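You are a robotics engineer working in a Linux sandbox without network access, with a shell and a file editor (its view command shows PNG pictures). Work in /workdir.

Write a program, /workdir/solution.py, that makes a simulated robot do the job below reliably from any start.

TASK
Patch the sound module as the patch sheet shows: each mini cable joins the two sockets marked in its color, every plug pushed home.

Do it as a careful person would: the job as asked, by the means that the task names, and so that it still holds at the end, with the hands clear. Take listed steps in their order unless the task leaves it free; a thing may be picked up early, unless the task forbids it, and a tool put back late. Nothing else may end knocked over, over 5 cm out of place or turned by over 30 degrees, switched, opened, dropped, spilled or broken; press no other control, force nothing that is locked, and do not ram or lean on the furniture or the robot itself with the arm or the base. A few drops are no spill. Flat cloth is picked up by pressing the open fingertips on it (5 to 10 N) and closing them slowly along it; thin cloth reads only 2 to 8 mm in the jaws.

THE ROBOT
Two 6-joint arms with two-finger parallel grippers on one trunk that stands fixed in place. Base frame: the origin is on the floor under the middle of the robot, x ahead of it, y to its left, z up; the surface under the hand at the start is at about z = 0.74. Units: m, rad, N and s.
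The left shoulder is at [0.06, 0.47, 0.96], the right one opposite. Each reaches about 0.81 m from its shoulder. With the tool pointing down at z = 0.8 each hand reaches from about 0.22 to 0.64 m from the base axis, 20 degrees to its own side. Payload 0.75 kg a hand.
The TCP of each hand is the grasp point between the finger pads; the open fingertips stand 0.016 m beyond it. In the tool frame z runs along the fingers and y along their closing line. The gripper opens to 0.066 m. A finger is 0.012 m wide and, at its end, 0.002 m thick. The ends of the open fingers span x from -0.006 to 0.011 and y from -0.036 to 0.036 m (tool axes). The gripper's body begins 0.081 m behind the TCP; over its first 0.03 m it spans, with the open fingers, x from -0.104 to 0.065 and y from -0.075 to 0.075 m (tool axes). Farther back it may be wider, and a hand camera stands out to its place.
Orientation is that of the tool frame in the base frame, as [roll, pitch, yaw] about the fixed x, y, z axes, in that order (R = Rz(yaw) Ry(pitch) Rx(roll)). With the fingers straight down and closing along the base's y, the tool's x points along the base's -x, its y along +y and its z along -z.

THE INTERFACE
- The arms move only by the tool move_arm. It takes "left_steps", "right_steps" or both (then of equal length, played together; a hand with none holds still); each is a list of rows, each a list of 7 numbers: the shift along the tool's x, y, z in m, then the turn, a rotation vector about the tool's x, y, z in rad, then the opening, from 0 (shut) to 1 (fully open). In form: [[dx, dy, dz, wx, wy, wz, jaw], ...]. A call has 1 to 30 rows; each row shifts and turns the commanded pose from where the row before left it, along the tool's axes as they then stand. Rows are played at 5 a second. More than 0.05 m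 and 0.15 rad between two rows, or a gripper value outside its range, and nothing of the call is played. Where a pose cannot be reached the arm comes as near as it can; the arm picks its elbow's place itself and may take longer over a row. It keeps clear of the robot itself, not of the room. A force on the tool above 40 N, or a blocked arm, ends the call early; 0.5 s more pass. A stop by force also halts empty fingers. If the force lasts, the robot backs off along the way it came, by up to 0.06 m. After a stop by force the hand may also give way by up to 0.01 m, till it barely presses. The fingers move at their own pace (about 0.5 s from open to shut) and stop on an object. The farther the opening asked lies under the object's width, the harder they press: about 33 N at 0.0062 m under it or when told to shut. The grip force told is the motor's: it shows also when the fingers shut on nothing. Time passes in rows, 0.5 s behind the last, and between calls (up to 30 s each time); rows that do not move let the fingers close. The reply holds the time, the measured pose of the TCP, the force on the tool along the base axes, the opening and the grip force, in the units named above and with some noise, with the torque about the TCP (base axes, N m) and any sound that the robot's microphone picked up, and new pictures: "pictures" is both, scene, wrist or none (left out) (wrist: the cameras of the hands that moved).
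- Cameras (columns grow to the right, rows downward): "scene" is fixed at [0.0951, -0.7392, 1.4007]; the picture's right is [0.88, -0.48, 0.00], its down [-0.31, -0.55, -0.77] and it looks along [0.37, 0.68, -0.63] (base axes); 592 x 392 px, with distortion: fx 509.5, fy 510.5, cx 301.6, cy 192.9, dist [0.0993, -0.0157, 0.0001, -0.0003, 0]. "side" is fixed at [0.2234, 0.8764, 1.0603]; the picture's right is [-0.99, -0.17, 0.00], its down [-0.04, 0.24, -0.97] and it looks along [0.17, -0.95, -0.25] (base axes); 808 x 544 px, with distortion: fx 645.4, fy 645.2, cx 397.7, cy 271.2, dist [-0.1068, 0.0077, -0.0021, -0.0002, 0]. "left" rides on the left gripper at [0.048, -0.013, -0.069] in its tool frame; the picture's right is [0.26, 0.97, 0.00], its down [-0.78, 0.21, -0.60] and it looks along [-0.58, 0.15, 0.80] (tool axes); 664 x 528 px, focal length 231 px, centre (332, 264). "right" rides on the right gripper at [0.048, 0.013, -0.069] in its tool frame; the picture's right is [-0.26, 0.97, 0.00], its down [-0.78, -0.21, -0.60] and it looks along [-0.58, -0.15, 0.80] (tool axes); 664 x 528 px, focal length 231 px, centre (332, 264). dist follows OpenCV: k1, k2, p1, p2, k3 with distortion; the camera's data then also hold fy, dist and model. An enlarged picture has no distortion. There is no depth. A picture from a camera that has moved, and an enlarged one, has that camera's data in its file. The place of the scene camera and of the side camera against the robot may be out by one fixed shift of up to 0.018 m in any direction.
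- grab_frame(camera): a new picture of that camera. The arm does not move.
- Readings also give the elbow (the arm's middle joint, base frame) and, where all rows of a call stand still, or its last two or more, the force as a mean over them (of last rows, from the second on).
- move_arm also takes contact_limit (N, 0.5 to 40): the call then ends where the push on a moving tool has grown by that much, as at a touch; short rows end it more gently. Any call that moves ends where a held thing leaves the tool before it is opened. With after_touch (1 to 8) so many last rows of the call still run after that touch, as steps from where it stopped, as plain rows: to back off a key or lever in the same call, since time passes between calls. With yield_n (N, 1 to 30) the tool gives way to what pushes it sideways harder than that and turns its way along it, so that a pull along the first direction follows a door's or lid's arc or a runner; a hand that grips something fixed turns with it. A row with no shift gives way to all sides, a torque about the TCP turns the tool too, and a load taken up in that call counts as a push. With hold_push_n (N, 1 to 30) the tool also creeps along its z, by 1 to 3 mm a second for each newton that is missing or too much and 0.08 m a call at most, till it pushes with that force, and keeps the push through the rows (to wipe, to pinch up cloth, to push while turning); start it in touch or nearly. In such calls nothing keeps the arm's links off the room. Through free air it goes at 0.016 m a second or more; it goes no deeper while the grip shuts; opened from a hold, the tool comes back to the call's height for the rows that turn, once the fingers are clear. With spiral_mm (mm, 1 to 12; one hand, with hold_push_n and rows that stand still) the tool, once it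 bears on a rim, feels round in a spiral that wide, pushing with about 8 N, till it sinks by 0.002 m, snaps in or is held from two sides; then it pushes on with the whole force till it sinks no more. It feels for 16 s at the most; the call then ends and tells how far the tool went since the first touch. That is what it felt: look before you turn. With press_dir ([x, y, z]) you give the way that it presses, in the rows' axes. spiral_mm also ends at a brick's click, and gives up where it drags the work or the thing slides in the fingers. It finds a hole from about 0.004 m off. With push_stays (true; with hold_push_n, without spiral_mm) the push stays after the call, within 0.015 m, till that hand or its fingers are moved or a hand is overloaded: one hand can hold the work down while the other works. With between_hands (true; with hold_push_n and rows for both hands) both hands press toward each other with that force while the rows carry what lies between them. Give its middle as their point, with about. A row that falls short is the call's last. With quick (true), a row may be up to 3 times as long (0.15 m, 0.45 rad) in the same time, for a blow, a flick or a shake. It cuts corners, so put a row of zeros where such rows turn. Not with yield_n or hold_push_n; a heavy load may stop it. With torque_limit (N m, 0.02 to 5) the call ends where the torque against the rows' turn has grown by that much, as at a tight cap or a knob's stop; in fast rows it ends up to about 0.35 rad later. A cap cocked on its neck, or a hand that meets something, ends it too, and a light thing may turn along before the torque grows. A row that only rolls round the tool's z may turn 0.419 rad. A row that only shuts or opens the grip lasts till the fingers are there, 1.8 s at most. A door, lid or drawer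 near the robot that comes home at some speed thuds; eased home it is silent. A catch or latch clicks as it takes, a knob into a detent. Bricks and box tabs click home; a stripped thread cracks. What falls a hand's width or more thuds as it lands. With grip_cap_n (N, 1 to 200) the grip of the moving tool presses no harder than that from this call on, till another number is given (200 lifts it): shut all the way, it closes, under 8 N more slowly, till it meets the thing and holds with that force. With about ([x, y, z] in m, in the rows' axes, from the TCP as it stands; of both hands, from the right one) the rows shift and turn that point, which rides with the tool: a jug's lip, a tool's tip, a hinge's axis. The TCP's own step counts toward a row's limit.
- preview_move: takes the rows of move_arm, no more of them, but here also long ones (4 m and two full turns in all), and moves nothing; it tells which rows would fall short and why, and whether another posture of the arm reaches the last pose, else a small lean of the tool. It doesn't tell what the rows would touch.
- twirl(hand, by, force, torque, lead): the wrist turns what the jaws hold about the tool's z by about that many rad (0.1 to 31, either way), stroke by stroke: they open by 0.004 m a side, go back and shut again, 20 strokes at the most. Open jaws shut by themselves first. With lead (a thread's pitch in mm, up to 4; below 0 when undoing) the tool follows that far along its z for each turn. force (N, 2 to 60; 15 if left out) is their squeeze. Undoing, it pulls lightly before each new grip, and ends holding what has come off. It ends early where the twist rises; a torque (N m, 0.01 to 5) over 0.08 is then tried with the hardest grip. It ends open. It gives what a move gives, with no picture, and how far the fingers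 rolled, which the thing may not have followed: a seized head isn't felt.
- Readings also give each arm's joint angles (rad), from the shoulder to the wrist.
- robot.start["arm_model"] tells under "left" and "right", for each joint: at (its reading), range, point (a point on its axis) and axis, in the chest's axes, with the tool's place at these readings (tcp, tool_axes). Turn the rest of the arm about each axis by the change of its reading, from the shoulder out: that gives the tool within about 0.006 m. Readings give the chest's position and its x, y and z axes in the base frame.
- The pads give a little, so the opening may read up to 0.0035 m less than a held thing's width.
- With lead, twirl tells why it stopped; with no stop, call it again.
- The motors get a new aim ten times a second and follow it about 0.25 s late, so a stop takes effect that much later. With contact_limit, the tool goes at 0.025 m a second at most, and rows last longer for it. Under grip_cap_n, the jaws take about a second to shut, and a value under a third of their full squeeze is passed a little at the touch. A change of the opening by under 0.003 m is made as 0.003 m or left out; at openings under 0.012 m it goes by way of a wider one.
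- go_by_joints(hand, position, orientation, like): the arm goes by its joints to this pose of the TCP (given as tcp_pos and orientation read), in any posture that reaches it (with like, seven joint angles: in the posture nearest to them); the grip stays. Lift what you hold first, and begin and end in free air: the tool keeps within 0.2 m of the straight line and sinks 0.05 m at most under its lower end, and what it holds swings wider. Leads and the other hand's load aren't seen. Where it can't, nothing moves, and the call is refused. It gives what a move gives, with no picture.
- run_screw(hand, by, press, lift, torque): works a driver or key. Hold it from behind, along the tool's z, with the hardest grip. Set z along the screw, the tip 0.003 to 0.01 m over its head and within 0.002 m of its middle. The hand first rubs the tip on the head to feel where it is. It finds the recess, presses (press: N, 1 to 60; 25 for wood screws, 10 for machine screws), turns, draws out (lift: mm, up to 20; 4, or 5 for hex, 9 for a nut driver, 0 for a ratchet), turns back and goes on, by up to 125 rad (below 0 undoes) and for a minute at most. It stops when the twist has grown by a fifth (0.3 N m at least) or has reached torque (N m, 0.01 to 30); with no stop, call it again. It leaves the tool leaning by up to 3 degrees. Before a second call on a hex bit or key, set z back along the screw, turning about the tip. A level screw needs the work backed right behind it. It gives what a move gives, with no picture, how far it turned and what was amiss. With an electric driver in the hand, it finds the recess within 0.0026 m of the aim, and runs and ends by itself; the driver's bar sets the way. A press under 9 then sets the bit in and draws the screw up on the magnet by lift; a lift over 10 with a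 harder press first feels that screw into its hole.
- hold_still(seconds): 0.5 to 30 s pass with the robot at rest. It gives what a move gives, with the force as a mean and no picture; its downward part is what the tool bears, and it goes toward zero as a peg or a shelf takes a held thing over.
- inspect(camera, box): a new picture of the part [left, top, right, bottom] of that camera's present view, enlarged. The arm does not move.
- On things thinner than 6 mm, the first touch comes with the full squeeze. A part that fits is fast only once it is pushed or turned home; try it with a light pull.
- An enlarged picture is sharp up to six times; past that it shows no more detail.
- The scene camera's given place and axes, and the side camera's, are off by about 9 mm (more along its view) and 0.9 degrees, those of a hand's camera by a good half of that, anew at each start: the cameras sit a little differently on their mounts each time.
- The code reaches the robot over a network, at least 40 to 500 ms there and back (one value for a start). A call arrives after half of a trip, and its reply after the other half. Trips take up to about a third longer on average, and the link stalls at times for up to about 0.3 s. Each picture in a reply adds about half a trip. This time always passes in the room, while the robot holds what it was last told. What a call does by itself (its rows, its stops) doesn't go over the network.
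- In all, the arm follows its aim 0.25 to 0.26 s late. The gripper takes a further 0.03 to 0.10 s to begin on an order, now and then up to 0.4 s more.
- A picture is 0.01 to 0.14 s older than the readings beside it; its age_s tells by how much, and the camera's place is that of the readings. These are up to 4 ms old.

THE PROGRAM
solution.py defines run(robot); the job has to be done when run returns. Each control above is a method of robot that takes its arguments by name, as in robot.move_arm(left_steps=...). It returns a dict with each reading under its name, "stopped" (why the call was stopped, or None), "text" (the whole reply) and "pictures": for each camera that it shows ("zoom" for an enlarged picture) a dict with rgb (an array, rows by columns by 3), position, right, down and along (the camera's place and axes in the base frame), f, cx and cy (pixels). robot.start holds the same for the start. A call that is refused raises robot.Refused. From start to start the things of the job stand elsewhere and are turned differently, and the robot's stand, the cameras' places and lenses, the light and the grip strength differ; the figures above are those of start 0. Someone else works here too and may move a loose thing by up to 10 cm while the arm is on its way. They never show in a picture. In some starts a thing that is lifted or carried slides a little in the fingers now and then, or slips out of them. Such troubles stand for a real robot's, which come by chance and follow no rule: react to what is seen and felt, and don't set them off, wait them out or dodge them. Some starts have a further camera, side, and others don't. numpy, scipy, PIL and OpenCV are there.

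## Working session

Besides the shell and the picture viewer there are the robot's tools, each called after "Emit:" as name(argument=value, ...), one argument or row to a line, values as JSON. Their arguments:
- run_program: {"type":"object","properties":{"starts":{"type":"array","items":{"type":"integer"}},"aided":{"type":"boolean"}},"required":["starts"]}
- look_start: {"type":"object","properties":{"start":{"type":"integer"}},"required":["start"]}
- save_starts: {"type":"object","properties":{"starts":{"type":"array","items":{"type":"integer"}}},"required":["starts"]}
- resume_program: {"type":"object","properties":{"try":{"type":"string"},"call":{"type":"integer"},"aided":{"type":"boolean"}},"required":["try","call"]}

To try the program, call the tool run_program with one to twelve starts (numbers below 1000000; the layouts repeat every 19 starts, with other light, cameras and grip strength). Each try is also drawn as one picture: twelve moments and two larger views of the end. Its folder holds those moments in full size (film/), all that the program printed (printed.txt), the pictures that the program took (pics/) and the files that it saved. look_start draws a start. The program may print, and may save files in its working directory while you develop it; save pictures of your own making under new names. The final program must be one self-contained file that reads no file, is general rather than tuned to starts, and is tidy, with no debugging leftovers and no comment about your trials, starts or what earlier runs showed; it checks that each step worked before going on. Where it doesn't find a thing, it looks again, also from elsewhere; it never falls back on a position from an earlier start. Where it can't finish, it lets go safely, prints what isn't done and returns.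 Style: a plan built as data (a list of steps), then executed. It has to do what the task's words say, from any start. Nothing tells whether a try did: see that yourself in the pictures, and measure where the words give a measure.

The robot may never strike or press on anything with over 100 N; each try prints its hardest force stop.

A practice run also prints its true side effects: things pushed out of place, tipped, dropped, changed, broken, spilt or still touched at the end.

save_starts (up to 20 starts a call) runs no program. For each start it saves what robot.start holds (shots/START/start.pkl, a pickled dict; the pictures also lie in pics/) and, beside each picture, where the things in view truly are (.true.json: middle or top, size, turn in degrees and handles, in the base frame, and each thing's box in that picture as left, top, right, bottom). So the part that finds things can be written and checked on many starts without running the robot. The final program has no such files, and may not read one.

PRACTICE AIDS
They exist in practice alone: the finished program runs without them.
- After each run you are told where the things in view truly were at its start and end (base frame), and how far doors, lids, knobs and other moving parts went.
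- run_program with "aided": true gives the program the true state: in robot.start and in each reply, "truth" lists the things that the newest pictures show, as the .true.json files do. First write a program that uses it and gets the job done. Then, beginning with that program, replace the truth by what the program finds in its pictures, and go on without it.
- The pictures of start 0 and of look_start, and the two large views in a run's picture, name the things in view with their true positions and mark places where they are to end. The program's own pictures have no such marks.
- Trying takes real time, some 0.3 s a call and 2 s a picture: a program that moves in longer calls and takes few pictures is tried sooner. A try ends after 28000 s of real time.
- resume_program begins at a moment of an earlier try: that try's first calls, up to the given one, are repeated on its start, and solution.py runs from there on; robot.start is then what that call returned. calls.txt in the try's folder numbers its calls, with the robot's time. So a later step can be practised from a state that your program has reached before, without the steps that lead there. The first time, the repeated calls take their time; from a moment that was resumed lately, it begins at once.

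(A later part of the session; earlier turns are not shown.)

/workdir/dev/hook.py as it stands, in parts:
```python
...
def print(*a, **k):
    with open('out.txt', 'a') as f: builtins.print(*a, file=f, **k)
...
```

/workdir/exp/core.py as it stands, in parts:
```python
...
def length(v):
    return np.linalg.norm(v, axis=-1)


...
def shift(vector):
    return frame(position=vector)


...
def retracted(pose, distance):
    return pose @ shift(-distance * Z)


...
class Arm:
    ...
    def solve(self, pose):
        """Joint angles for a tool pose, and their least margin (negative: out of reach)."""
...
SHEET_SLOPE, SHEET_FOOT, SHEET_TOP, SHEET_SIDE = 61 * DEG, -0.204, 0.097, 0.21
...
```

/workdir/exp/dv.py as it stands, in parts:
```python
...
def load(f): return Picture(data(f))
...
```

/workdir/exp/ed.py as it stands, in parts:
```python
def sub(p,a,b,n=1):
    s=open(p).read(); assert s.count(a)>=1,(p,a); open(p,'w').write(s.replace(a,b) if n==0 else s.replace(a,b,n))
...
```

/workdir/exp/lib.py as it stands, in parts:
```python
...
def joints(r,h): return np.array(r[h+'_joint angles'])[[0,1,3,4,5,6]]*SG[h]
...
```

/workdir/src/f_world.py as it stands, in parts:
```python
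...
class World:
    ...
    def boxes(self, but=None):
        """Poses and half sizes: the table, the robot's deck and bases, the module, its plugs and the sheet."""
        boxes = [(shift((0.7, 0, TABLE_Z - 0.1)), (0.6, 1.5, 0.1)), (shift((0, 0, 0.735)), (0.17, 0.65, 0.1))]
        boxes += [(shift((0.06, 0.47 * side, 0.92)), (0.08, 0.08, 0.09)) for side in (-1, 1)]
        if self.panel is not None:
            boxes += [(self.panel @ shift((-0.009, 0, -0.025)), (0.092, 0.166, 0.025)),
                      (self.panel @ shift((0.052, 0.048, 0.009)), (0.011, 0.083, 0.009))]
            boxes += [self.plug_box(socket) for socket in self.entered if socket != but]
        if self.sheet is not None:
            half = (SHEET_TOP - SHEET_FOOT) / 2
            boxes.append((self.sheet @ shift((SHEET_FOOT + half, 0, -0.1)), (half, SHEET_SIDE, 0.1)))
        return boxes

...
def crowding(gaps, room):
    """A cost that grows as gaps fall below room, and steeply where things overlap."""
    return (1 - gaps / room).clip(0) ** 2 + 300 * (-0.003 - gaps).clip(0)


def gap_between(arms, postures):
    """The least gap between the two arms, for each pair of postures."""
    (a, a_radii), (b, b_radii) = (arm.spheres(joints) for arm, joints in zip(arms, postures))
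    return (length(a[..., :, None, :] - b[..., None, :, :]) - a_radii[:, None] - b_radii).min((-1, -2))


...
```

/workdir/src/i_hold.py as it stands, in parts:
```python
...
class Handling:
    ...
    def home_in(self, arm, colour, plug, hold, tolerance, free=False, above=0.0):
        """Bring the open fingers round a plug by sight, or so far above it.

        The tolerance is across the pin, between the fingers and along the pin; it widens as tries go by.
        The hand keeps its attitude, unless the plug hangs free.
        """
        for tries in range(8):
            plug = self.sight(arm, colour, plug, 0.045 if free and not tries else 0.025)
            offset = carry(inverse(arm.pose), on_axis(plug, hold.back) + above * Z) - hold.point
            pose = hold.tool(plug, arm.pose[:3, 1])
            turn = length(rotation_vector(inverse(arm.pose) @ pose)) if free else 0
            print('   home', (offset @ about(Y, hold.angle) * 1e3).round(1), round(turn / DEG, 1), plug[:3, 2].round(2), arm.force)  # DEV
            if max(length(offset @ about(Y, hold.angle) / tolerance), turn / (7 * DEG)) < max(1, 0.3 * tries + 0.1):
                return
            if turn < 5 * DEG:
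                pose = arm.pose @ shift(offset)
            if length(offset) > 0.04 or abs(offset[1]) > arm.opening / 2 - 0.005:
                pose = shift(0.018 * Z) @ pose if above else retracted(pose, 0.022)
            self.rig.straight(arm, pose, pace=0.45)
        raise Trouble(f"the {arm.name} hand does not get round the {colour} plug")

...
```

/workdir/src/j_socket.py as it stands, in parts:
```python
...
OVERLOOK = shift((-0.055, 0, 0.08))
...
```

```bash
cd /workdir; cat src/j_socket.py src/k_job.py src/l_run.py dev/hook.py dev/d1.py
```

```text
# ---------------------------------------------------------------- plugging in

End = collections.namedtuple("End", "arm socket hold")
HOVER, FREE_DEPTH = 0.009, 0.007
OVERLOOK = shift((-0.055, 0, 0.08))
# A picture tells the pin's distance less well than its direction: places to try along the view.
AIMS = (-0.0005, -0.0005, -0.0018, 0.0008, -0.003, 0.002, -0.0005)


class Patching:
    """Puts a cable's two pins into their sockets and pushes them home.

    Neither is pushed home before both are in, so that a cable can always be lifted off and gripped anew.
    """

    def __init__(self, rig, handling):
        self.rig, self.handling, self.world, self.arms = rig, handling, rig.world, rig.arms
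        self.panel_seen = {}  # for each arm, the panel's pose as its camera last saw it

    def seats(self, arm, socket, held):
        """Tool poses that have a held plug home in a socket, and their costs."""
        headings = np.arange(-110, 111, 5) * DEG
        poses = upright(held, self.world.socket(socket), PIN, headings)
        joints, margins = arm.solve(np.array([poses, OVERLOOK @ poses, retracted(poses, 0.03), retracted(poses, 0.08)]))
        margins[1:] += 0.06
        gaps = self.world.gaps(arm, joints[::2], 0.02, self.world.boxes(but=socket)).min(0)
        return poses, (2 * crowding(gaps, 0.025).sum(1) + 3 * cramp(margins.min(0) / 1.6)
                       + 0.5 * (headings - joints[0, :, 0]) ** 2 + 0.3 * headings ** 2)

    def share_out(self, sockets):
        """A cable's ends: the left socket goes to the left hand."""
        return [End(arm, socket, min(INSERTS, key=lambda hold: self.seats(arm, socket, hold.plug())[1].min() + 6 * hold.angle))
                for arm, socket in zip(self.arms, sorted(sockets, key=lambda socket: socket[::-1]))]

    def ready(self, end):
        """Whether a hand holds its plug so that it can put it into its socket."""
        grip = end.arm.grip
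        return bool(grip) and grip.fit_to_insert() and self.seats(end.arm, end.socket, grip.plug)[1].min() < 9

    def take_ends(self, ends):
        """Pass the held cable between the hands till both are ready."""
        for _ in range(4):
            unready = [end for end in ends if not self.ready(end)]
            if not unready:
                return
            end = min(unready, key=lambda end: (bool(end.arm.grip), end.arm.pose[2, 3]))
            self.handling.take_hanging(end.arm, end.hold)
        raise Trouble("the plugs sit badly in the hands")

    def hover(self, ends):
        """Bring the hands over their sockets, so that both have room to go down; a hand whose pin is in stays."""
        options = []
        for arm, socket, hold in ends:
            if arm.grip and arm.grip.socket:
                options.append((arm.pose[None], np.zeros(1)))
                continue
            arm.jaw = 0 if arm.grip else NARROW / FULL_OPENING
            poses, costs = self.seats(arm, socket, arm.grip.plug if self.ready(End(arm, socket, hold)) else hold.plug())
            best = np.argsort(costs + self.rig.whim * self.rig.chance.normal(size=len(costs)))[:14]
            options.append((poses[best], costs[best]))
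        left, right = (arm.solve(poses)[0] for arm, (poses, _) in zip(self.arms, options))
        costs = options[0][1][:, None] + options[1][1] + 6 * crowding(gap_between(self.arms, (left[:, None], right)), 0.035)
        if costs.min() == np.inf:
            raise Trouble("the hands cannot reach the sockets")
        print('   hover', costs.min().round(2), gap_between(self.arms, (left[:, None], right)).flat[costs.argmin()].round(3))  # DEV
        self.rig.route({arm: arm.solve(OVERLOOK @ poses[best])[0]
                        for arm, (poses, _), best in zip(self.arms, options, np.unravel_index(costs.argmin(), costs.shape))
                        if not (arm.grip and arm.grip.socket)})

    def see_panel(self, arm, socket):
        """Find the panel afresh in a wide picture; notices when the module has been moved."""
        for spread in (0.05, 0.15):
            picture = self.rig.look(arm, self.world.socket(socket) + 0.02 * Z, 0.3 + spread)
            seen = PANEL.find(picture, inverse(picture.pose) @ self.world.panel, spread)
            if seen is not None:
                self.panel_seen[arm] = picture.pose @ seen
                print('   panel', ((self.panel_seen[arm] - self.world.panel)[:3, 3] * 1e3).round(1), PANEL.last[1], round(PANEL.last[2], 2))  # DEV
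                if length(carry(self.panel_seen[arm], PANEL.dot(socket)) - self.world.socket(socket)) < 0.04:
                    return
                self.world.place_panel([levelled(picture.pose, seen)])
                raise Trouble("the module has moved")
        raise Trouble("the panel was not seen")

    def pin(self, arm, socket):
        """The held plug's frame relative to its socket, as the panel was last seen."""
        return inverse(self.panel_seen[arm] @ shift(PANEL.dot(socket))) @ arm.pose @ arm.grip.plug

    def see_pin(self, arm, socket):
        """The same from a new picture of the plug and the panel."""
        target = (carry(self.panel_seen[arm], PANEL.dot(socket)) + carry(arm.pose, arm.grip.plug[:3, 3])) / 2
        for size, spread in ((0.14, 0.015), (0.3, 0.02)):
            picture = self.rig.look(arm, target, size)
            seen = PANEL.find(picture, inverse(picture.pose) @ self.panel_seen[arm], spread)
            if seen is not None:
                self.panel_seen[arm] = picture.pose @ seen
                fit_grip(arm, picture)
                p = self.pin(arm, socket); print('   pin', (p[:3, 3] * 1e3).round(1), np.degrees(p[:2, 2]).round(1), PANEL.last[1], round(PANEL.last[2], 2), arm.force)  # DEV
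                return self.pin(arm, socket)
        raise Trouble("the panel was lost from sight")

    def shifted(self, arm, ways):
        """The tool's pose, shifted along the panel's axes."""
        return shift(np.asarray(ways) @ self.world.panel[:3, :3].T) @ arm.pose

    def line_up(self, arm, socket):
        """By sight, bring the pin's tip a little over the socket with the plug square to the panel."""
        pin = self.pin(arm, socket)
        for height in (0.03, HOVER, HOVER, HOVER):
            tip = carry(arm.pose, arm.grip.plug[:3, 3])
            turn = aligning(arm.pose[:3, :3] @ arm.grip.plug[:3, 2], -self.panel_seen[arm][:3, 2])
            pose = shift(tip) @ frame(turn) @ shift(-tip) @ arm.pose
            way = height * Z - pin[:3, 3]
            self.rig.straight(arm, shift(self.world.panel[:3, :3] @ way) @ pose, pace=0.4)
            self.panel_seen[arm] = shift((self.world.panel - self.panel_seen[arm])[:3, :3] @ way) @ self.panel_seen[arm]
            pin = self.see_pin(arm, socket)
            if not arm.grip.fit_to_insert():
                raise Trouble(f"the {arm.grip.colour} plug has shifted in the {arm.name} hand")
            if length(pin[:3, 3] - HOVER * Z) < 0.005 and length(pin[:2, 2]) < 4 * DEG:
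                return

    def peck(self, arm, socket, aim):
        """Aim the tip with the wrist, then lower it with the shoulder alone: joints that rest add no play."""
        for left in range(5, -1, -1):
            way = aim - self.pin(arm, socket)[:3, 3]
            tip, rear = ((arm.slopes(point) @ self.world.panel[:3, :3]).T for point in on_axis(arm.grip.plug, np.array([0, 0.003])))
            turns = np.linalg.lstsq(np.vstack([tip * (SHOULDER + WRIST), (rear - tip) * WRIST]), np.r_[way, 0, 0, 0], rcond=None)[0]
            down = SHOULDER / -tip[2, 1]
            miss, height = way + tip @ down * way[2], min(-way[2], -tip[2, 1] * turns[1])
            print('      aim', (miss[:2] * 1e3).round(1), round(height * 1e3, 1), (turns * 1e3).round(1))  # DEV
            if not left or (height > 0.004 and length(miss) < 0.0008):
                break
            self.rig.nudge(arm, down * (height - HOVER) if height < 0.004 else turns * WRIST)
            self.see_pin(arm, socket)
        q = arm.joints  # DEV
        self.rig.nudge(arm, down * (FREE_DEPTH - way[2]), free=False)
        print('      peck', ((arm.joints - q) * 1e3).round(1), (arm.lead * 1e3).round(1))  # DEV
        return self.see_pin(arm, socket)

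    def enter(self, end):
        """Get the pin into its socket. It is not slid far over the panel, as that would swivel the plug in the fingers."""
        arm, socket = end.arm, end.socket
        self.see_panel(arm, socket)
        self.line_up(arm, socket)
        for ahead in AIMS:
            view = arm.pose[:3, :3] @ (arm.grip.plug - arm.mount)[:3, 3]
            aim = ahead * level(view @ self.world.panel[:3, :3])
            print('    try', (aim * 1e3).round(1))  # DEV
            pin = self.peck(arm, socket, aim)
            if pin[2, 3] > -0.003 and length(pin[:2, 3] - aim[:2]) < 0.003:
                # On the rim or in the mouth: ease it toward the middle and down.
                self.rig.press(arm, self.shifted(arm, aim - pin[:3, 3] - np.outer((0.002, 0.004, 0.006), Z)), (2, 3, 4))
                print('      eased')  # DEV
                pin = self.see_pin(arm, socket)
            if pin[2, 3] < -0.003 and length(pin[:2, 3] - aim[:2]) < 0.004:
                self.world.entered[socket], arm.grip.socket = arm.grip.colour, socket
                return
            if length(pin[:2, 2]) > 7 * DEG or length(pin[:2, 3]) > 0.009:
                self.line_up(arm, socket)
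        raise Trouble(f"the {arm.grip.colour} plug did not find its socket")

    def take_standing(self, end):
        """Grip a plug that stands in its socket, unless the hand holds it already."""
        arm, socket = end.arm, end.socket
        if arm.grip:
            return
        self.see_panel(arm, socket)
        seated, colour = socket in self.world.seated, self.world.entered[socket]
        plug = self.panel_seen[arm] @ plug_frame(PANEL.dot(socket), -Z, PIN if seated else FREE_DEPTH)
        if not seated:
            del self.world.entered[socket]
        self.handling.home_in(arm, colour, plug, end.hold, (0.0022, 0.003, 0.0022))
        self.handling.shut(arm, colour, end.hold)
        self.world.entered[socket], arm.grip.socket = colour, socket

    def push_home(self, end):
        """Push the entered plug till it snaps in, and let go of it; one that jams rights itself then."""
        arm, socket = end.arm, end.socket
        self.take_standing(end)
        colour = arm.grip.colour
        for force in (30, 37, 0):
            tip = self.see_pin(arm, socket)[:3, 3]
            if tip[2] > -0.002 or length(tip[:2]) > 0.007:
                arm.grip.socket = None
                del self.world.entered[socket]
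                raise Trouble(f"the {colour} plug has left its socket")
            home = tip[2] < 0.0007 - PIN
            if force and not home:
                poses = self.shifted(arm, np.outer((0.4, 0.8, 1, 1, 1, 1, 1), -(PIN + tip[2]) * Z))
                home = "snap" in self.rig.press(arm, poses, force * np.array([0.25, 0.6, 1, 1, 1, 0.5, 0]))["text"]
                print('   push', force, home, arm.force)  # DEV
            if home:
                self.world.seated.add(socket)
                break
        arm.grip = None
        self.rig.set_jaw(arm, NARROW)
        self.rig.straight(arm, retracted(arm.pose, 0.08), pace=0.4)
        if not home:
            raise Trouble(f"the {colour} plug did not go home")

    def draw_out(self, end):
        """Take a plug straight out of its socket again; lets go of one that stays."""
        arm, socket = end.arm, end.socket
        self.take_standing(end)
        start = arm.pose[2, 3]
        for force in (0, 6, 12):
            self.rig.press(arm, shift(np.outer((0.4, 0.8, 1, 1), PIN * Z)) @ arm.pose, -force * np.array([0.3, 0.7, 1, 1]))
            if arm.pose[2, 3] > start + 0.75 * PIN:
                arm.grip.socket = None
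                del self.world.entered[socket]
                self.world.seated.discard(socket)
                self.rig.straight(arm, shift(0.04 * Z) @ arm.pose)
                self.handling.see_grip(arm)
                return
        self.rig.press(arm, arm.pose[None], [0])
        arm.grip = None
        raise Trouble(f"the {self.world.entered[socket]} plug does not come out")


# -------------------------------------------------------------------- the job

Step = collections.namedtuple("Step", "subject action arguments", defaults=[()])
PATIENCE = 8


class Job:
    """Builds the plan from the present state of things, and anew after every trouble."""

    def __init__(self, robot):
        self.world = World()
        self.rig = Rig(robot, self.world)
        self.arms = self.rig.arms
        self.survey = Survey(self.rig)
        self.handling = Handling(self.rig, self.survey)
        self.patching = Patching(self.rig, self.handling)
        self.troubles = collections.Counter()

    def cable_steps(self, colour):
        """The steps that are left for one cable."""
        patching, sockets = self.patching, self.world.wiring[colour]
        if self.world.seated.issuperset(sockets):
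            return []
        ends = patching.share_out(sockets)
        held = [end for end in ends if end.arm.grip and end.arm.grip.colour == colour]
        entered = [end for end in ends if end.socket in self.world.entered]
        steps = []
        if not all(end in entered or (end in held and patching.ready(end)) for end in ends):
            if entered:
                steps = [(patching.hover, ends)] * (entered[0] not in held) + [(patching.draw_out, entered.pop())]
            elif not held:
                steps = [(self.handling.pick, colour, {end.arm: end.hold for end in ends})]
            steps.append((patching.take_ends, ends))
        if not all(end in entered and end in held for end in ends):
            steps.append((patching.hover, ends))
        steps += [(patching.enter, end) for end in ends if end not in entered]
        steps += [(patching.push_home, end) for end in ends if end not in entered or end.socket not in self.world.seated]
        return [Step(colour, action, arguments) for action, *arguments in steps]

    def plan(self):
        """The steps that are left; what has given too much trouble is left out."""
        if not self.world.wiring:
            steps = [Step("survey", action) for action in (self.survey.find_module, self.survey.read_sheet, self.survey.find_cables)]
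        else:
            steps = [step for colour in self.world.wiring for step in self.cable_steps(colour)]
        return [step for step in steps if self.troubles[step.subject] < PATIENCE]

    def recover(self, subject):
        """Get the hands clear of whatever went wrong, and see what they still hold."""
        for arm in self.arms:
            low = arm.pose[2, 3] < PANEL_Z + 0.07
            if arm.grip and not arm.grip.socket:
                self.rig.set_jaw(arm, 0, grip_cap_n=200)
                if low:
                    self.rig.straight(arm, shift(0.04 * Z) @ arm.pose, pace=0.35)
                self.handling.see_grip(arm)
            elif not arm.grip and (low or arm.jaw == 0 or self.rig.other(arm).grip):
                self.rig.set_jaw(arm, max(NARROW, arm.opening), grip_cap_n=200)
                self.rig.straight(arm, shift(0.02 * low * Z) @ retracted(arm.pose, 0.05), pace=0.4)
        if self.troubles[subject] >= PATIENCE:
            self.handling.lay_down()

    def perform(self, steps):
        """Carry steps out till one goes wrong."""
        for step in steps:
            self.rig.whim = 0.3 * min(self.troubles[step.subject], 4)
            try:
                step.action(*step.arguments)
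            except (Trouble, self.rig.robot.Refused) as trouble:
                print(f"{step.subject}: {trouble}")
                self.troubles[step.subject] += 1
                for _ in range(3):
                    with contextlib.suppress(Trouble, self.rig.robot.Refused):
                        return self.recover(step.subject)
                return

    def finish(self):
        """Let go of everything, park the hands and tell what is not done."""
        self.perform([Step("parking", self.handling.lay_down)])
        for arm in self.arms:
            arm.grip, arm.jaw = None, 1.0
        self.perform([Step("parking", self.rig.route, ({arm: arm.home for arm in self.arms},))])
        if not self.world.wiring:
            print("Not done: the module and its patch sheet could not be made out.")
        for colour, sockets in self.world.wiring.items():
            if not all(socket in self.world.seated for socket in sockets):
                print(f"Not done: the {colour} cable is not patched.")


def run(robot):
    job = Job(robot)
    while plan := job.plan():
        job.perform(plan)
    job.finish()
import pickle, traceback, time, sys, os
np.set_printoptions(precision=4, suppress=True, linewidth=190)
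import builtins
def print(*a, **k):
    with open('out.txt', 'a') as f: builtins.print(*a, file=f, **k)
def snapshot(job):
    return dict(world=dict(vars(job.world)), lying=dict(job.survey.lying), panel_seen={a.name: v for a, v in job.patching.panel_seen.items()}, dropped=dict(job.rig.dropped),
                arms=[{k: (dict(vars(v)) if k == 'grip' and v else v) for k, v in vars(a).items() if k != 'lens'} for a in job.arms])
class Spy:
    def __init__(s, robot, n=0, start=None):
        s.r, s.n, s.job, s.start, s.Refused, s.t, s.cpu = robot, n, None, start or robot.start, robot.Refused, 0, 0
        pickle.dump(s.start, open('start.pkl', 'wb'))
    def __getattr__(s, name):
        def f(**kw):
            s.n += 1
            r = getattr(s.r, name)(**kw)
            if 'time' in r: s.t = r['time']
            if s.job:
                pickle.dump(dict(n=s.n, t=s.t, name=name, kw=kw, text=r['text'], truth=r.get('truth'), **snapshot(s.job)), open('log.pkl', 'ab'))
            if 'heard' in r['text']: print('   HEARD', s.n, r['text'][r['text'].index('heard'):][:60].split('\n')[0])
            if r.get('stopped'): print('   STOPPED', s.n, r['stopped'][:200])
            return r
        return f
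def traced(obj, spy, names):
    for name in names:
        def wrap(f, name=name):
            def g(*a, **k):
                print(f'[{spy.n} t={spy.t:.0f} cpu={time.process_time():.0f}] {name}', *[(x.arm.name, x.socket, round(float(x.hold.angle) / DEG)) if isinstance(x, End) else getattr(x, 'name', x) for x in a[:1] if isinstance(x, (str, End, Arm))])
                return f(*a, **k)
            return g
        if hasattr(obj, name): setattr(obj, name, wrap(getattr(obj, name)))
STEPS = ['pick', 'take_hanging', 'hover', 'enter', 'push_home', 'draw_out', 'recover', 'finish', 'lay_down', 'check']
def spied(spy):
    job = spy.job = Job(spy)
    for o in (job, job.handling, job.patching): traced(o, spy, STEPS)
    return job
def fresh(robot): return spied(Spy(robot))
def resumed(robot, run, n):
    d = '/workdir/runs/' + run + '/'
    job = spied(Spy(robot, n, pickle.load(open(d + 'start.pkl', 'rb'))))
    f = open(d + 'log.pkl', 'rb'); out = open('log.pkl', 'ab')
    while True:
        try: e = pickle.load(f)
        except EOFError: break
        if e['n'] > n: break
        pickle.dump(e, out)
    out.close()
    vars(job.world).update(e['world']); job.survey.lying = e['lying']; job.patching.panel_seen = {a: e['panel_seen'][a.name] for a in job.arms if a.name in (e['panel_seen'] or {})}
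    for a, v in zip(job.arms, e['arms']):
        vars(a).update(v)
        if a.grip: g = Grip(None, None); vars(g).update(a.grip); a.grip = g
        if 'left_tcp_pos' in robot.start: a.read(robot.start)
    return job
def tb(): print(''.join(traceback.format_exception(sys.exc_info()[1], limit=-4))[-1200:])
def run(robot):
    job = fresh(robot)
    try:
        while (plan := job.plan()) and job.troubles.total() < 4:
            job.perform(plan)
        job.finish()
    except Exception: tb()
```

```bash
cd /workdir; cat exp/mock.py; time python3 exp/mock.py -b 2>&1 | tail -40
```

```text
import sys; sys.path.insert(0,'/workdir/exp')
import core, pickle, time, traceback, numpy as np
from core import *
np.set_printoptions(precision=3, suppress=True, linewidth=190)
LAY=pickle.load(open('/workdir/exp/lay.pkl','rb'))
WIRING={'green':[(1,1),(1,2)],'yellow':[(1,0),(1,3)],'red':[(0,3),(2,4)],'purple':[(0,1),(1,4)],'blue':[(0,4),(2,5)],'orange':[(0,2),(1,5)]}
V='-v' in sys.argv; BAND='-b' in sys.argv
core.print=(lambda *a,**k: print(*a)) if V else (lambda *a,**k: print('    !',*a) if not str(a[0]).startswith(' ') else None)
class Fake:
    class Refused(Exception): pass
    def __init__(s,n):
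        s.start=pickle.load(open(f'/workdir/shots/{n}/start.pkl','rb')); s.arms=[Arm(h,s.start) for h in HANDS]
        s.cmd={a.name:a.pose.copy() for a in s.arms}; s.t=0; s.job=None; s.worst={}; s.step=''; s.times={}; s.info=None; s.band=None; s.needs={}
    def tick(s,dt): s.t+=dt; s.times[s.step.split()[0]]=s.times.get(s.step.split()[0],0)+dt
    def reply(s,text=''):
        r=dict(text=text,stopped=None,time=s.t)
        for a in s.arms:
            T=a.links(a.joints)[0]
            r.update({a.name+'_tcp_pos':T[:3,3],a.name+'_orientation':Rotation.from_matrix(T[:3,:3]).as_euler('xyz'),a.name+'_opening':a.opening,a.name+'_wrist_force':[0,0,0]})
        return r
    def note(s,k,v):
        if v<s.worst.get(k,(9,))[0]: s.worst[k]=(round(float(v),3),s.step,s.info)
    def move_arm(s,**kw):
        n=max(len(kw.get(a.name+'_steps',[])) for a in s.arms); assert 1<=n<=30,n
        pressing=sys._getframe(2).f_code.co_name=='press'
        for i in range(n):
            for a in s.arms:
                if a.name+'_steps' in kw:
                    row=np.array(kw[a.name+'_steps'][i]); assert length(row[:3])<=.05 and length(row[3:6])<=.15 and 0<=row[6]<=1,(row,s.step)
                    s.cmd[a.name]=s.cmd[a.name]@frame(rotation(row[3:6]),row[:3]); q,m=a.solve(s.cmd[a.name])
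                    a.joints=np.clip(a.joints,q-a.play(q),q+a.play(q)); a.opening=row[6]*.066 or .0095
                    s.info=(a.name,[sys._getframe(k).f_code.co_name for k in (2,3,4)],i,n,q.round(2).tolist()); s.note('margin',m)
                    if not pressing and s.job.world.panel is not None:
                        g=s.job.world.gaps(a,a.joints)
                        if 'pick' not in s.step: s.note('table',g[0])
                        s.note('deck',g[1:4].min()); s.note('module',g[4:6].min())
                        if len(g)>7: s.note('plugs',g[6:-1].min() if a.opening<.02 else 1)
                        if len(g)>6: s.note('sheet',g[-1])
            s.note('arms',gap_between(s.arms,[a.joints for a in s.arms]))
            s.band_step()
        s.tick(n/5+0.8)
        return s.reply('snap' if pressing and n==7 else '')
    def band_step(s):
        J=s.job; G=[a.grip for a in J.arms]; col=[g.colour for g in G if g]
        if not col or not BAND: s.band=None; return
        plugs=[]
        for a,g in zip(s.arms,G):
            if g: plugs.append(a.links(a.joints)[0]@g.plug)
            else:
                k=[k for k in J.world.seated if J.world.entered[k]==col[0]]
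                if not k: s.band=None; return
                plugs.append(plug_frame(J.world.socket(k[0]),-Z,PIN))
        E=np.array([on_axis(p,PLUG_END+.012) for p in plugs]); S=[a.spheres(a.joints) for a in s.arms]
        C=np.vstack([c for c,r in S]); R=np.hstack([r for c,r in S])+.001
        if s.band is None: s.band=np.linspace(E[0],E[1],40); s.prev=(E,C)
        E0,C0=s.prev; n=int(max(abs(C-C0).max(),abs(E-E0).max())/.002)+2; B=s.band
        for f in np.linspace(0,1,n+1)[1:]:
            c=C0+(C-C0)*f; B[[0,-1]]=E0+(E-E0)*f
            for it in range(3):
                for _ in range(2): B[1:-1]=(B[:-2]+B[2:]+B[1:-1])/3
                d=B[1:-1,None]-c; l=length(d); B[1:-1]+=(d/l[...,None]*(R-l).clip(0)[...,None]).sum(1)
            w=np.r_[0,np.cumsum(length(np.diff(B,axis=0)))]; B=np.transpose([np.interp(np.linspace(0,w[-1],40),w,x) for x in B.T])
        s.band=B; s.prev=(E,C); need=w[-1]+.024; s.needs.setdefault(s.step,[]).append(round(need,3))
        if not (s.info[1][1]=='straight' and s.info[1][2]=='take_hanging'): s.note('-need',-need)
    def hold_still(s,seconds): s.tick(seconds+.3); return s.reply()
class Pic:
    def __init__(s,pose): s.pose=pose
    def likeness(s,c): return np.zeros((8,8),np.float32)
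    def pixel(s,p): return p[...,:2]*0
def trial(n,seed=0):
    rng=np.random.default_rng(n+100*seed); L=LAY[n]; robot=Fake(n); job=robot.job=Job(robot)
    def look(arm,target=None,size=0):
        robot.tick(.4)
        if target is not None:
            px=arm.lens.pixel(carry(inverse(arm.pose@arm.mount),target)); robot.note('view',min(px.min(),(arm.lens.size-px).min())/1000)
        return Pic(arm.pose@arm.mount)
    job.rig.look=look
    PANEL.find=lambda p,g,s: inverse(p.pose)@L['panel']; PANEL.last=(0,0,0); core.find_mount=lambda p,m,o: m
    def read_sheet():
        guess=frame(about(Y,-SHEET_SLOPE),job.world.panel[:3,3]+(0.22,0,0.135)); job.world.sheet=guess@shift(0.04*Z)
        arm=sorted(job.arms,key=lambda arm:-arm.side*guess[1,3])[0]; other=job.rig.other(arm)
        job.rig.route({arm:job.survey.view(arm,guess[:3,3],0.36,60*DEG),other:other.home}); job.world.sheet=L['sheet']; job.world.wiring=WIRING
    job.survey.read_sheet=read_sheet
    lying={c:[plug_frame(np.array(p),about(Z,np.radians(y-90))[:,0],0.025) for p,y in v.items()] for c,v in L['plugs'].items()}
    for c in WIRING: lying.setdefault(c,[plug_frame(np.array([.38,-.4,.745]),-X,.025)])
    hang={}
    def plugs_in(picture,colour,plane,spread,*a):
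        holders=[a for a in job.arms if a.grip]
        if 'draw_out' in robot.step or 'push_home' in robot.step: return [plug_frame(job.world.socket(k),-Z,PIN) for k in WIRING[colour]]
        if holders:
            if spread>.04 or 0 not in hang or length(on_axis(hang[0],PLUG_MIDDLE)-plane[:3,3])>.03: hang[0]=plug_frame(plane[:3,3]+rng.normal(size=3)*(.025,.025,.01)*(1 if spread>.04 else .3),unit(-Z+rng.normal(size=3)*.12),PLUG_MIDDLE)
            return [hang[0]]
        return [p for p in lying[colour] if length(on_axis(p,PLUG_MIDDLE)[:2]-plane[:2,3])<spread+.01]
    core.plugs_in=plugs_in
    def fit_grip(arm,picture):
        g=arm.grip
        if not hasattr(g,'seen'): g.seen=1; g.plug=plug_frame(on_axis(g.plug,.033),unit(g.plug[:3,2]+(.03,0,-.03)+rng.normal(size=3)*(.03,.1,.03)),.033+rng.normal()*.0015)
        return True
    core.fit_grip=fit_grip
    t0=time.process_time()
    def named(step):
        def f(*a):
            robot.step=f"{step.action.__name__} {step.subject} "+' '.join(f'{e.arm.name[0]}{e.socket}{round(float(e.hold.angle)/DEG)}' for e in a[:1] if isinstance(e,End))
            if V: print(robot.step)
            step.action(*a)
        return step._replace(action=f)
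    while plan:=job.plan(): job.perform([named(s) for s in plan])
    robot.step='finish'; job.finish()
    print(n,'seated',len(job.world.seated),'t',round(robot.t),'cpu',round(time.process_time()-t0),dict(job.troubles))
    lim=dict(margin=-.03,table=.005,deck=.01,module=.001,plugs=.003,sheet=.01,arms=.02,view=.03); lim["-need"]=-.28
    print('    ',{k:v for k,v in robot.worst.items() if v[0]<lim[k]})
    if V: print(*[f'{k} {v[::2]}' for k,v in robot.needs.items() if max(v)>.26],sep='\n')
    return robot
Arm.give=lambda s,f: np.zeros(6)
if __name__=='__main__':
    for n in [int(a) for a in sys.argv[1:] if a.isdigit()] or range(19):
        try: r=trial(n)
        except Exception: print(n,traceback.format_exc(limit=-3))
    print({k:round(v) for k,v in r.times.items()})
4 seated 12 t 440 cpu 3 {}
     {}
5 seated 12 t 482 cpu 3 {}
     {'arms': (0.015, 'take_ends blue ', ('right', ['play', 'straight', 'take_hanging'], 3, 4, [1.18, 0.6, 0.85, -0.74, 1.18, 0.36]))}
6 seated 12 t 441 cpu 3 {}
     {'-need': (-0.282, 'hover purple ', ('right', ['play', 'route', 'hover'], 3, 25, [1.21, 0.33, 1.39, -0.62, 0.91, 0.46]))}
7 seated 12 t 481 cpu 3 {}
     {'-need': (-0.284, 'take_ends yellow ', ('right', ['play', 'route', 'let_hang'], 0, 27, [0.81, 0.25, 1.52, 0.59, 0.62, -0.27]))}
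8 seated 12 t 451 cpu 3 {}
     {'arms': (0.017, 'enter green l(1, 1)48', ('left', ['play', 'straight', 'line_up'], 0, 2, [-1.18, 0.73, 1.5, 1.23, 0.65, -1.58])), 'plugs': (-0.0, 'enter blue l(0, 4)48', ('left', ['nudge', 'peck', 'enter'], 4, 5, [-1.28, 1.14, 0.79, 0.9, 0.67, -1.05]))}
    ! green: the left hand does not get round the green plug
    ! green: the left hand does not get round the green plug
    ! green: the left hand does not get round the green plug
    ! green: the left hand does not get round the green plug
    ! green: the left hand does not get round the green plug
    ! green: the left hand does not get round the green plug
    ! green: the left hand does not get round the green plug
    ! green: the left hand does not get round the green plug
    ! Not done: the green cable is not patched.
9 seated 10 t 544 cpu 3 {'green': 8}
     {'arms': (0.003, 'enter blue l(0, 4)48', ('left', ['play', 'straight', 'line_up'], 3, 4, [-1.4, 0.93, 1.05, 0.76, 1.69, -2.25])), 'deck': (0.003, 'push_home blue l(0, 4)48', ('left', ['play', 'straight', 'push_home'], 2, 5, [-1.46, 1.04, 0.89, 0.73, 1.78, -2.22])), 'sheet': (-0.0, 'pick green ', ('left', ['play', 'route', 'pick'], 6, 9, [-0.18, 0.66, 1.6, -0.3, 1.44, 0.17])), 'plugs': (-0.001, 'enter orange l(0, 2)48', ('left', ['nudge', 'peck', 'enter'], 4, 5, [-0.73, 0.36, 2.35, -1.86, 0.64, 2.48]))}
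10 seated 12 t 495 cpu 3 {}
     {}
11 seated 12 t 463 cpu 3 {}
     {'deck': (-0.006, 'push_home purple l(0, 1)48', ('left', ['play', 'straight', 'push_home'], 4, 5, [-1.46, 0.41, 2.16, 1.63, 0.88, -2.5])), '-need': (-0.289, 'hover purple ', ('right', ['play', 'route', 'hover'], 3, 28, [1.36, 0.36, 1.47, -1.03, 0.75, 0.91]))}
12 seated 12 t 499 cpu 3 {}
     {'plugs': (-0.0, 'enter blue l(0, 4)52', ('left', ['nudge', 'peck', 'enter'], 4, 5, [-1.1, 1.17, 0.78, 0.83, 0.35, -0.9]))}
13 seated 12 t 457 cpu 3 {}
     {'margin': (-0.034, 'take_ends yellow ', ('right', ['play', 'straight', 'take_hanging'], 3, 4, [1.16, 0.86, 0.46, -0.65, 1.37, 0.36]))}
14 seated 12 t 462 cpu 3 {}
     {'margin': (-0.044, 'take_ends green ', ('left', ['play', 'straight', 'take_hanging'], 3, 4, [-1.16, 0.85, 0.45, 0.67, 1.34, -0.19])), 'arms': (-0.007, 'enter green l(1, 1)48', ('left', ['nudge', 'peck', 'enter'], 0, 5, [-0.98, 0.78, 1.45, 1.25, 0.62, -1.74]))}
15 seated 12 t 443 cpu 3 {}
     {'arms': (0.004, 'enter red r(2, 4)48', ('right', ['play', 'straight', 'line_up'], 0, 4, [1.12, 0.5, 1.87, -1.81, 0.5, 2.39]))}
16 seated 12 t 447 cpu 3 {}
     {}
17 seated 12 t 461 cpu 3 {}
     {'arms': (0.016, 'enter blue l(0, 4)48', ('left', ['play', 'straight', 'line_up'], 3, 4, [-1.2, 0.72, 1.45, 1.02, 1.06, -1.99]))}
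18 seated 12 t 479 cpu 3 {}
     {'margin': (-0.041, 'take_ends blue ', ('left', ['play', 'straight', 'take_hanging'], 2, 3, [-0.82, 0.76, 0.46, -0.45, 1.51, 0.14]))}
{'find_module': 2, 'read_sheet': 2, 'find_cables': 4, 'pick': 124, 'take_ends': 148, 'hover': 35, 'enter': 94, 'push_home': 67, 'finish': 3}
real	0m55.086s
user	0m54.922s
sys	0m0.244s
```

```bash
cd /workdir; python3 exp/mock.py 0 1 2 3 -b 2>&1 | tail -10; python3 exp/mock.py 9 -v 2>&1 | head -30; python3 - <<'E'
import pickle,numpy as np
np.set_printoptions(precision=3,suppress=True)
L=pickle.load(open('/workdir/exp/lay.pkl','rb'))
print(L[9]['plugs']); print(L[9]['panel'], L[9]['sheet'])
E
```

```text
0 seated 12 t 461 cpu 3 {}
     {}
1 seated 12 t 445 cpu 2 {}
     {'arms': (0.019, 'enter green l(1, 1)48', ('left', ['play', 'straight', 'line_up'], 0, 2, [-1.21, 0.69, 1.58, 1.3, 0.59, -1.91])), 'deck': (0.009, 'push_home purple l(0, 1)48', ('left', ['play', 'straight', 'push_home'], 4, 6, [-1.38, 0.51, 1.86, 1.49, 0.65, -2.16])), '-need': (-0.283, 'hover yellow ', ('right', ['play', 'route', 'hover'], 0, 26, [1.41, -0.2, 1.95, -0.7, 0.81, 0.88])), 'plugs': (-0.002, 'enter blue l(0, 4)48', ('left', ['nudge', 'peck', 'enter'], 4, 5, [-1.1, 1.05, 0.92, -0.56, 0.43, 0.62]))}
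2 seated 12 t 446 cpu 3 {}
     {'-need': (-0.285, 'hover purple ', ('right', ['play', 'route', 'hover'], 0, 25, [0.75, 0.23, 1.54, 0.83, 0.75, -0.5]))}
3 seated 12 t 454 cpu 3 {}
     {}
{'find_module': 2, 'read_sheet': 2, 'find_cables': 4, 'pick': 124, 'take_ends': 125, 'hover': 33, 'enter': 94, 'push_home': 67, 'finish': 3}
find_module survey 
read_sheet survey 
find_cables survey 
pick green 
   pick [4.07, inf, 5.23, inf] left [0.395 0.344 0.745] 56.0 0.028
   home [-38.1  22.    0. ] 0.0 [-0.99  0.14  0.  ] [0 0 0]
   home [-15.6   9.    0. ] 0.0 [-0.99  0.14  0.  ] [0 0 0]
   home [-15.6   9.    0. ] 0.0 [-0.99  0.14  0.  ] [0 0 0]
   home [-15.6   9.    0. ] 0.0 [-0.99  0.14  0.  ] [0 0 0]
   home [-15.6   9.    0.1] 0.0 [-0.99  0.14  0.  ] [0 0 0]
   home [-15.5   9.    0.1] 0.0 [-0.99  0.14  0.  ] [0 0 0]
   home [-15.5   9.    0.1] 0.0 [-0.99  0.14  0.  ] [0 0 0]
   home [-15.5   8.9  -0. ] 0.0 [-0.99  0.14  0.  ] [0 0 0]
green: the left hand does not get round the green plug
pick green 
   pick [4.21, inf, 5.5, inf] left [0.395 0.344 0.745] 56.0 0.028
   home [-38.1  22.   -0. ] 0.0 [-0.99  0.14  0.  ] [0 0 0]
   home [-15.6   9.   -0. ] 0.0 [-0.99  0.14  0.  ] [0 0 0]
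   home [-15.6   9.    0. ] 0.0 [-0.99  0.14  0.  ] [0 0 0]
   home [-15.6   9.    0. ] 0.0 [-0.99  0.14  0.  ] [0 0 0]
   home [-15.6   9.    0. ] 0.0 [-0.99  0.14  0.  ] [0 0 0]
   home [-15.6   9.    0. ] 0.0 [-0.99  0.14  0.  ] [0 0 0]
   home [-15.6   9.    0. ] 0.0 [-0.99  0.14  0.  ] [0 0 0]
   home [-15.6   9.    0. ] 0.0 [-0.99  0.14  0.  ] [0 0 0]
green: the left hand does not get round the green plug
pick green 
   pick [3.82, inf, 5.87, inf] left [0.395 0.344 0.745] 56.0 0.028
   home [-38.1  22.   -0. ] 0.0 [-0.99  0.14  0.  ] [0 0 0]
   home [-15.6   9.   -0. ] 0.0 [-0.99  0.14  0.  ] [0 0 0]
   home [-15.6   9.    0. ] 0.0 [-0.99  0.14  0.  ] [0 0 0]
{'yellow': {(0.333, 0.486, 0.745): -104.0, (0.324, 0.449, 0.745): -104.0}, 'green': {(0.42, 0.341, 0.745): -98.0, (0.415, 0.303, 0.745): -98.0}, 'red': {(0.354, -0.18, 0.745): -96.0, (0.35, -0.217, 0.745): -96.0}, 'purple': {(0.224, 0.395, 0.745): -99.0, (0.218, 0.358, 0.745): -99.0}, 'blue': {(0.305, -0.08, 0.745): -90.0, (0.305, -0.118, 0.745): -91.0}}
[[ 1.    -0.011  0.     0.32 ]
 [ 0.011  1.     0.     0.102]
 [ 0.     0.     1.     0.785]
 [ 0.     0.     0.     1.   ]] [[ 0.485  0.    -0.875  0.576]
 [ 0.     1.     0.     0.109]
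 [ 0.875  0.     0.485  0.918]
 [ 0.     0.     0.     1.   ]]
```

```bash
cd /workdir; cat exp/ed.py; python3 - <<'E'
import sys; sys.path.insert(0,'exp')
from ed import *
sub('src/i_hold.py','''            if length(offset) > 0.04 or abs(offset[1]) > arm.opening / 2 - 0.005:
                pose = shift(0.018 * Z) @ pose if above else retracted(pose, 0.022)
''','''            aside = length(arm.pose[:2, :3] @ offset) - 0.003 if above else abs(offset[1])
            if length(offset) > 0.04 or aside > arm.opening / 2 - 0.005:
                pose = shift(0.018 * Z) @ pose if above else retracted(pose, 0.022)
''')
sub('src/f_world.py','''(half, SHEET_SIDE, 0.1)))''','''(half + 0.01, SHEET_SIDE + 0.015, 0.11)))''')
sub('src/j_socket.py','''        joints, margins = arm.solve(np.array([poses, OVERLOOK @ poses, retracted(poses, 0.03), retracted(poses, 0.08)]))
        margins[1:] += 0.06
        gaps = self.world.gaps(arm, joints[::2], 0.02, self.world.boxes(but=socket)).min(0)
''','''        joints, margins = arm.solve(stations(poses))
        margins[1:] += 0.06
        gaps = self.world.gaps(arm, joints, 0.02, self.world.boxes(but=socket)).min(0)
''')
sub('src/j_socket.py','''class Patching:
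''','''def stations(seats):
    """Where a hand passes that plugs in: at its seat, over it, and on its way back."""
    return np.array([seats, OVERLOOK @ seats, retracted(seats, 0.03), retracted(seats, 0.08)])


class Patching:
''')
sub('src/j_socket.py','''        left, right = (arm.solve(poses)[0] for arm, (poses, _) in zip(self.arms, options))
        costs = options[0][1][:, None] + options[1][1] + 6 * crowding(gap_between(self.arms, (left[:, None], right)), 0.035)
''','''        left, right = (arm.solve(stations(poses))[0] for arm, (poses, _) in zip(self.arms, options))
        gaps = gap_between(self.arms, (left[[0, 0, 1, 3], :, None], right[[0, 1, 1, 0], None])).min(0)
        costs = options[0][1][:, None] + options[1][1] + 6 * crowding(gaps, 0.035)
''')
sub('src/j_socket.py','''gap_between(self.arms, (left[:, None], right)).flat[costs.argmin()].round(3))''','''gaps.flat[costs.argmin()].round(3))''')
E
python3 build.py dev/d1.py; time python3 exp/mock.py -b 2>&1 | tail -40 | cut -c1-420
```

```text
def sub(p,a,b,n=1):
    s=open(p).read(); assert s.count(a)>=1,(p,a); open(p,'w').write(s.replace(a,b) if n==0 else s.replace(a,b,n))
def between(p,a,b,new):
    s=open(p).read(); i=s.index(a); j=s.index(b,i) if b else len(s); open(p,'w').write(s[:i]+new+s[j:])
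0 seated 12 t 464 cpu 3 {}
     {}
1 seated 12 t 445 cpu 3 {}
     {'deck': (0.009, 'push_home purple l(0, 1)48', ('left', ['play', 'straight', 'push_home'], 4, 6, [-1.38, 0.51, 1.86, 1.49, 0.65, -2.16])), 'sheet': (-0.002, 'pick orange ', ('right', ['set_jaw', 'pick', 'f'], 0, 1, [0.15, 0.77, 1.66, 0.09, 1.31, 0.1])), '-need': (-0.283, 'hover yellow ', ('right', ['play', 'route', 'hover'], 0, 26, [1.41, -0.2, 1.95, -0.7, 0.81, 0.88])), 'plugs': (-0.002, 'enter blue l(0, 4)48',
2 seated 12 t 446 cpu 3 {}
     {'-need': (-0.285, 'hover purple ', ('right', ['play', 'route', 'hover'], 0, 25, [0.75, 0.23, 1.54, 0.83, 0.75, -0.5]))}
3 seated 12 t 454 cpu 3 {}
     {}
4 seated 12 t 440 cpu 3 {}
     {}
5 seated 12 t 482 cpu 3 {}
     {'arms': (0.015, 'take_ends blue ', ('right', ['play', 'straight', 'take_hanging'], 3, 4, [1.18, 0.6, 0.85, -0.74, 1.18, 0.36]))}
6 seated 12 t 441 cpu 3 {}
     {'-need': (-0.282, 'hover purple ', ('right', ['play', 'route', 'hover'], 3, 25, [1.21, 0.33, 1.39, -0.62, 0.91, 0.46]))}
7 seated 12 t 481 cpu 3 {}
     {'-need': (-0.284, 'take_ends yellow ', ('right', ['play', 'route', 'let_hang'], 0, 27, [0.81, 0.25, 1.52, 0.59, 0.62, -0.27]))}
8 seated 12 t 450 cpu 3 {}
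     {'plugs': (-0.0, 'enter blue l(0, 4)48', ('left', ['nudge', 'peck', 'enter'], 4, 5, [-1.28, 1.14, 0.79, 0.9, 0.67, -1.05]))}
9 seated 12 t 474 cpu 3 {}
     {'arms': (0.016, 'enter blue l(0, 4)48', ('left', ['play', 'straight', 'line_up'], 3, 4, [-1.39, 0.93, 1.06, 0.74, 1.66, -2.02])), 'deck': (-0.005, 'push_home blue l(0, 4)48', ('left', ['play', 'straight', 'push_home'], 2, 5, [-1.45, 1.04, 0.9, 0.71, 1.75, -1.99])), 'view': (-0.009, 'enter blue r(2, 5)48', ('left', ['nudge', 'peck', 'enter'], 4, 5, [-1.39, 1.0, 1.07, 0.72, 1.62, -2.03]))}
10 seated 12 t 495 cpu 3 {}
     {}
11 seated 12 t 464 cpu 3 {}
     {'module': (0.0, 'push_home purple l(0, 1)48', ('left', ['set_jaw', 'push_home', 'f'], 0, 1, [-0.83, 0.58, 2.14, -2.46, 0.67, 2.74])), 'sheet': (0.006, 'pick purple ', ('left', ['set_jaw', 'pick', 'f'], 0, 1, [-0.61, 0.82, 1.55, -0.07, 1.37, -0.08])), '-need': (-0.285, 'hover purple ', ('right', ['play', 'route', 'hover'], 0, 26, [1.36, 0.4, 1.36, -0.98, 0.78, 0.81]))}
12 seated 12 t 501 cpu 3 {}
     {'plugs': (-0.0, 'enter blue l(0, 4)52', ('left', ['nudge', 'peck', 'enter'], 4, 5, [-1.1, 1.17, 0.78, 0.83, 0.35, -0.9]))}
13 seated 12 t 457 cpu 3 {}
     {'margin': (-0.034, 'take_ends yellow ', ('right', ['play', 'straight', 'take_hanging'], 3, 4, [1.16, 0.86, 0.46, -0.65, 1.37, 0.36]))}
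14 seated 12 t 463 cpu 3 {}
     {'margin': (-0.044, 'take_ends green ', ('left', ['play', 'straight', 'take_hanging'], 3, 4, [-1.16, 0.85, 0.45, 0.67, 1.34, -0.19])), 'arms': (0.01, 'hover yellow ', ('right', ['play', 'route', 'hover'], 1, 25, [1.12, 0.54, 0.9, -0.46, 0.92, 0.09]))}
15 seated 12 t 443 cpu 3 {}
     {'sheet': (0.001, 'pick green ', ('left', ['set_jaw', 'pick', 'f'], 0, 1, [-0.45, 0.99, 1.2, -0.03, 1.58, 0.26]))}
16 seated 12 t 447 cpu 3 {}
     {}
17 seated 12 t 461 cpu 3 {}
     {'arms': (0.016, 'enter blue l(0, 4)48', ('left', ['play', 'straight', 'line_up'], 3, 4, [-1.2, 0.72, 1.45, 1.02, 1.06, -1.99]))}
18 seated 12 t 479 cpu 3 {}
     {'margin': (-0.041, 'take_ends blue ', ('left', ['play', 'straight', 'take_hanging'], 2, 3, [-0.82, 0.76, 0.46, -0.45, 1.51, 0.14]))}
{'find_module': 2, 'read_sheet': 2, 'find_cables': 4, 'pick': 124, 'take_ends': 148, 'hover': 35, 'enter': 94, 'push_home': 67, 'finish': 3}
real	0m59.511s
user	0m59.171s
sys	0m0.528s
```

```bash
cd /workdir; cp -r src src_026
```

```text
(no output)
```

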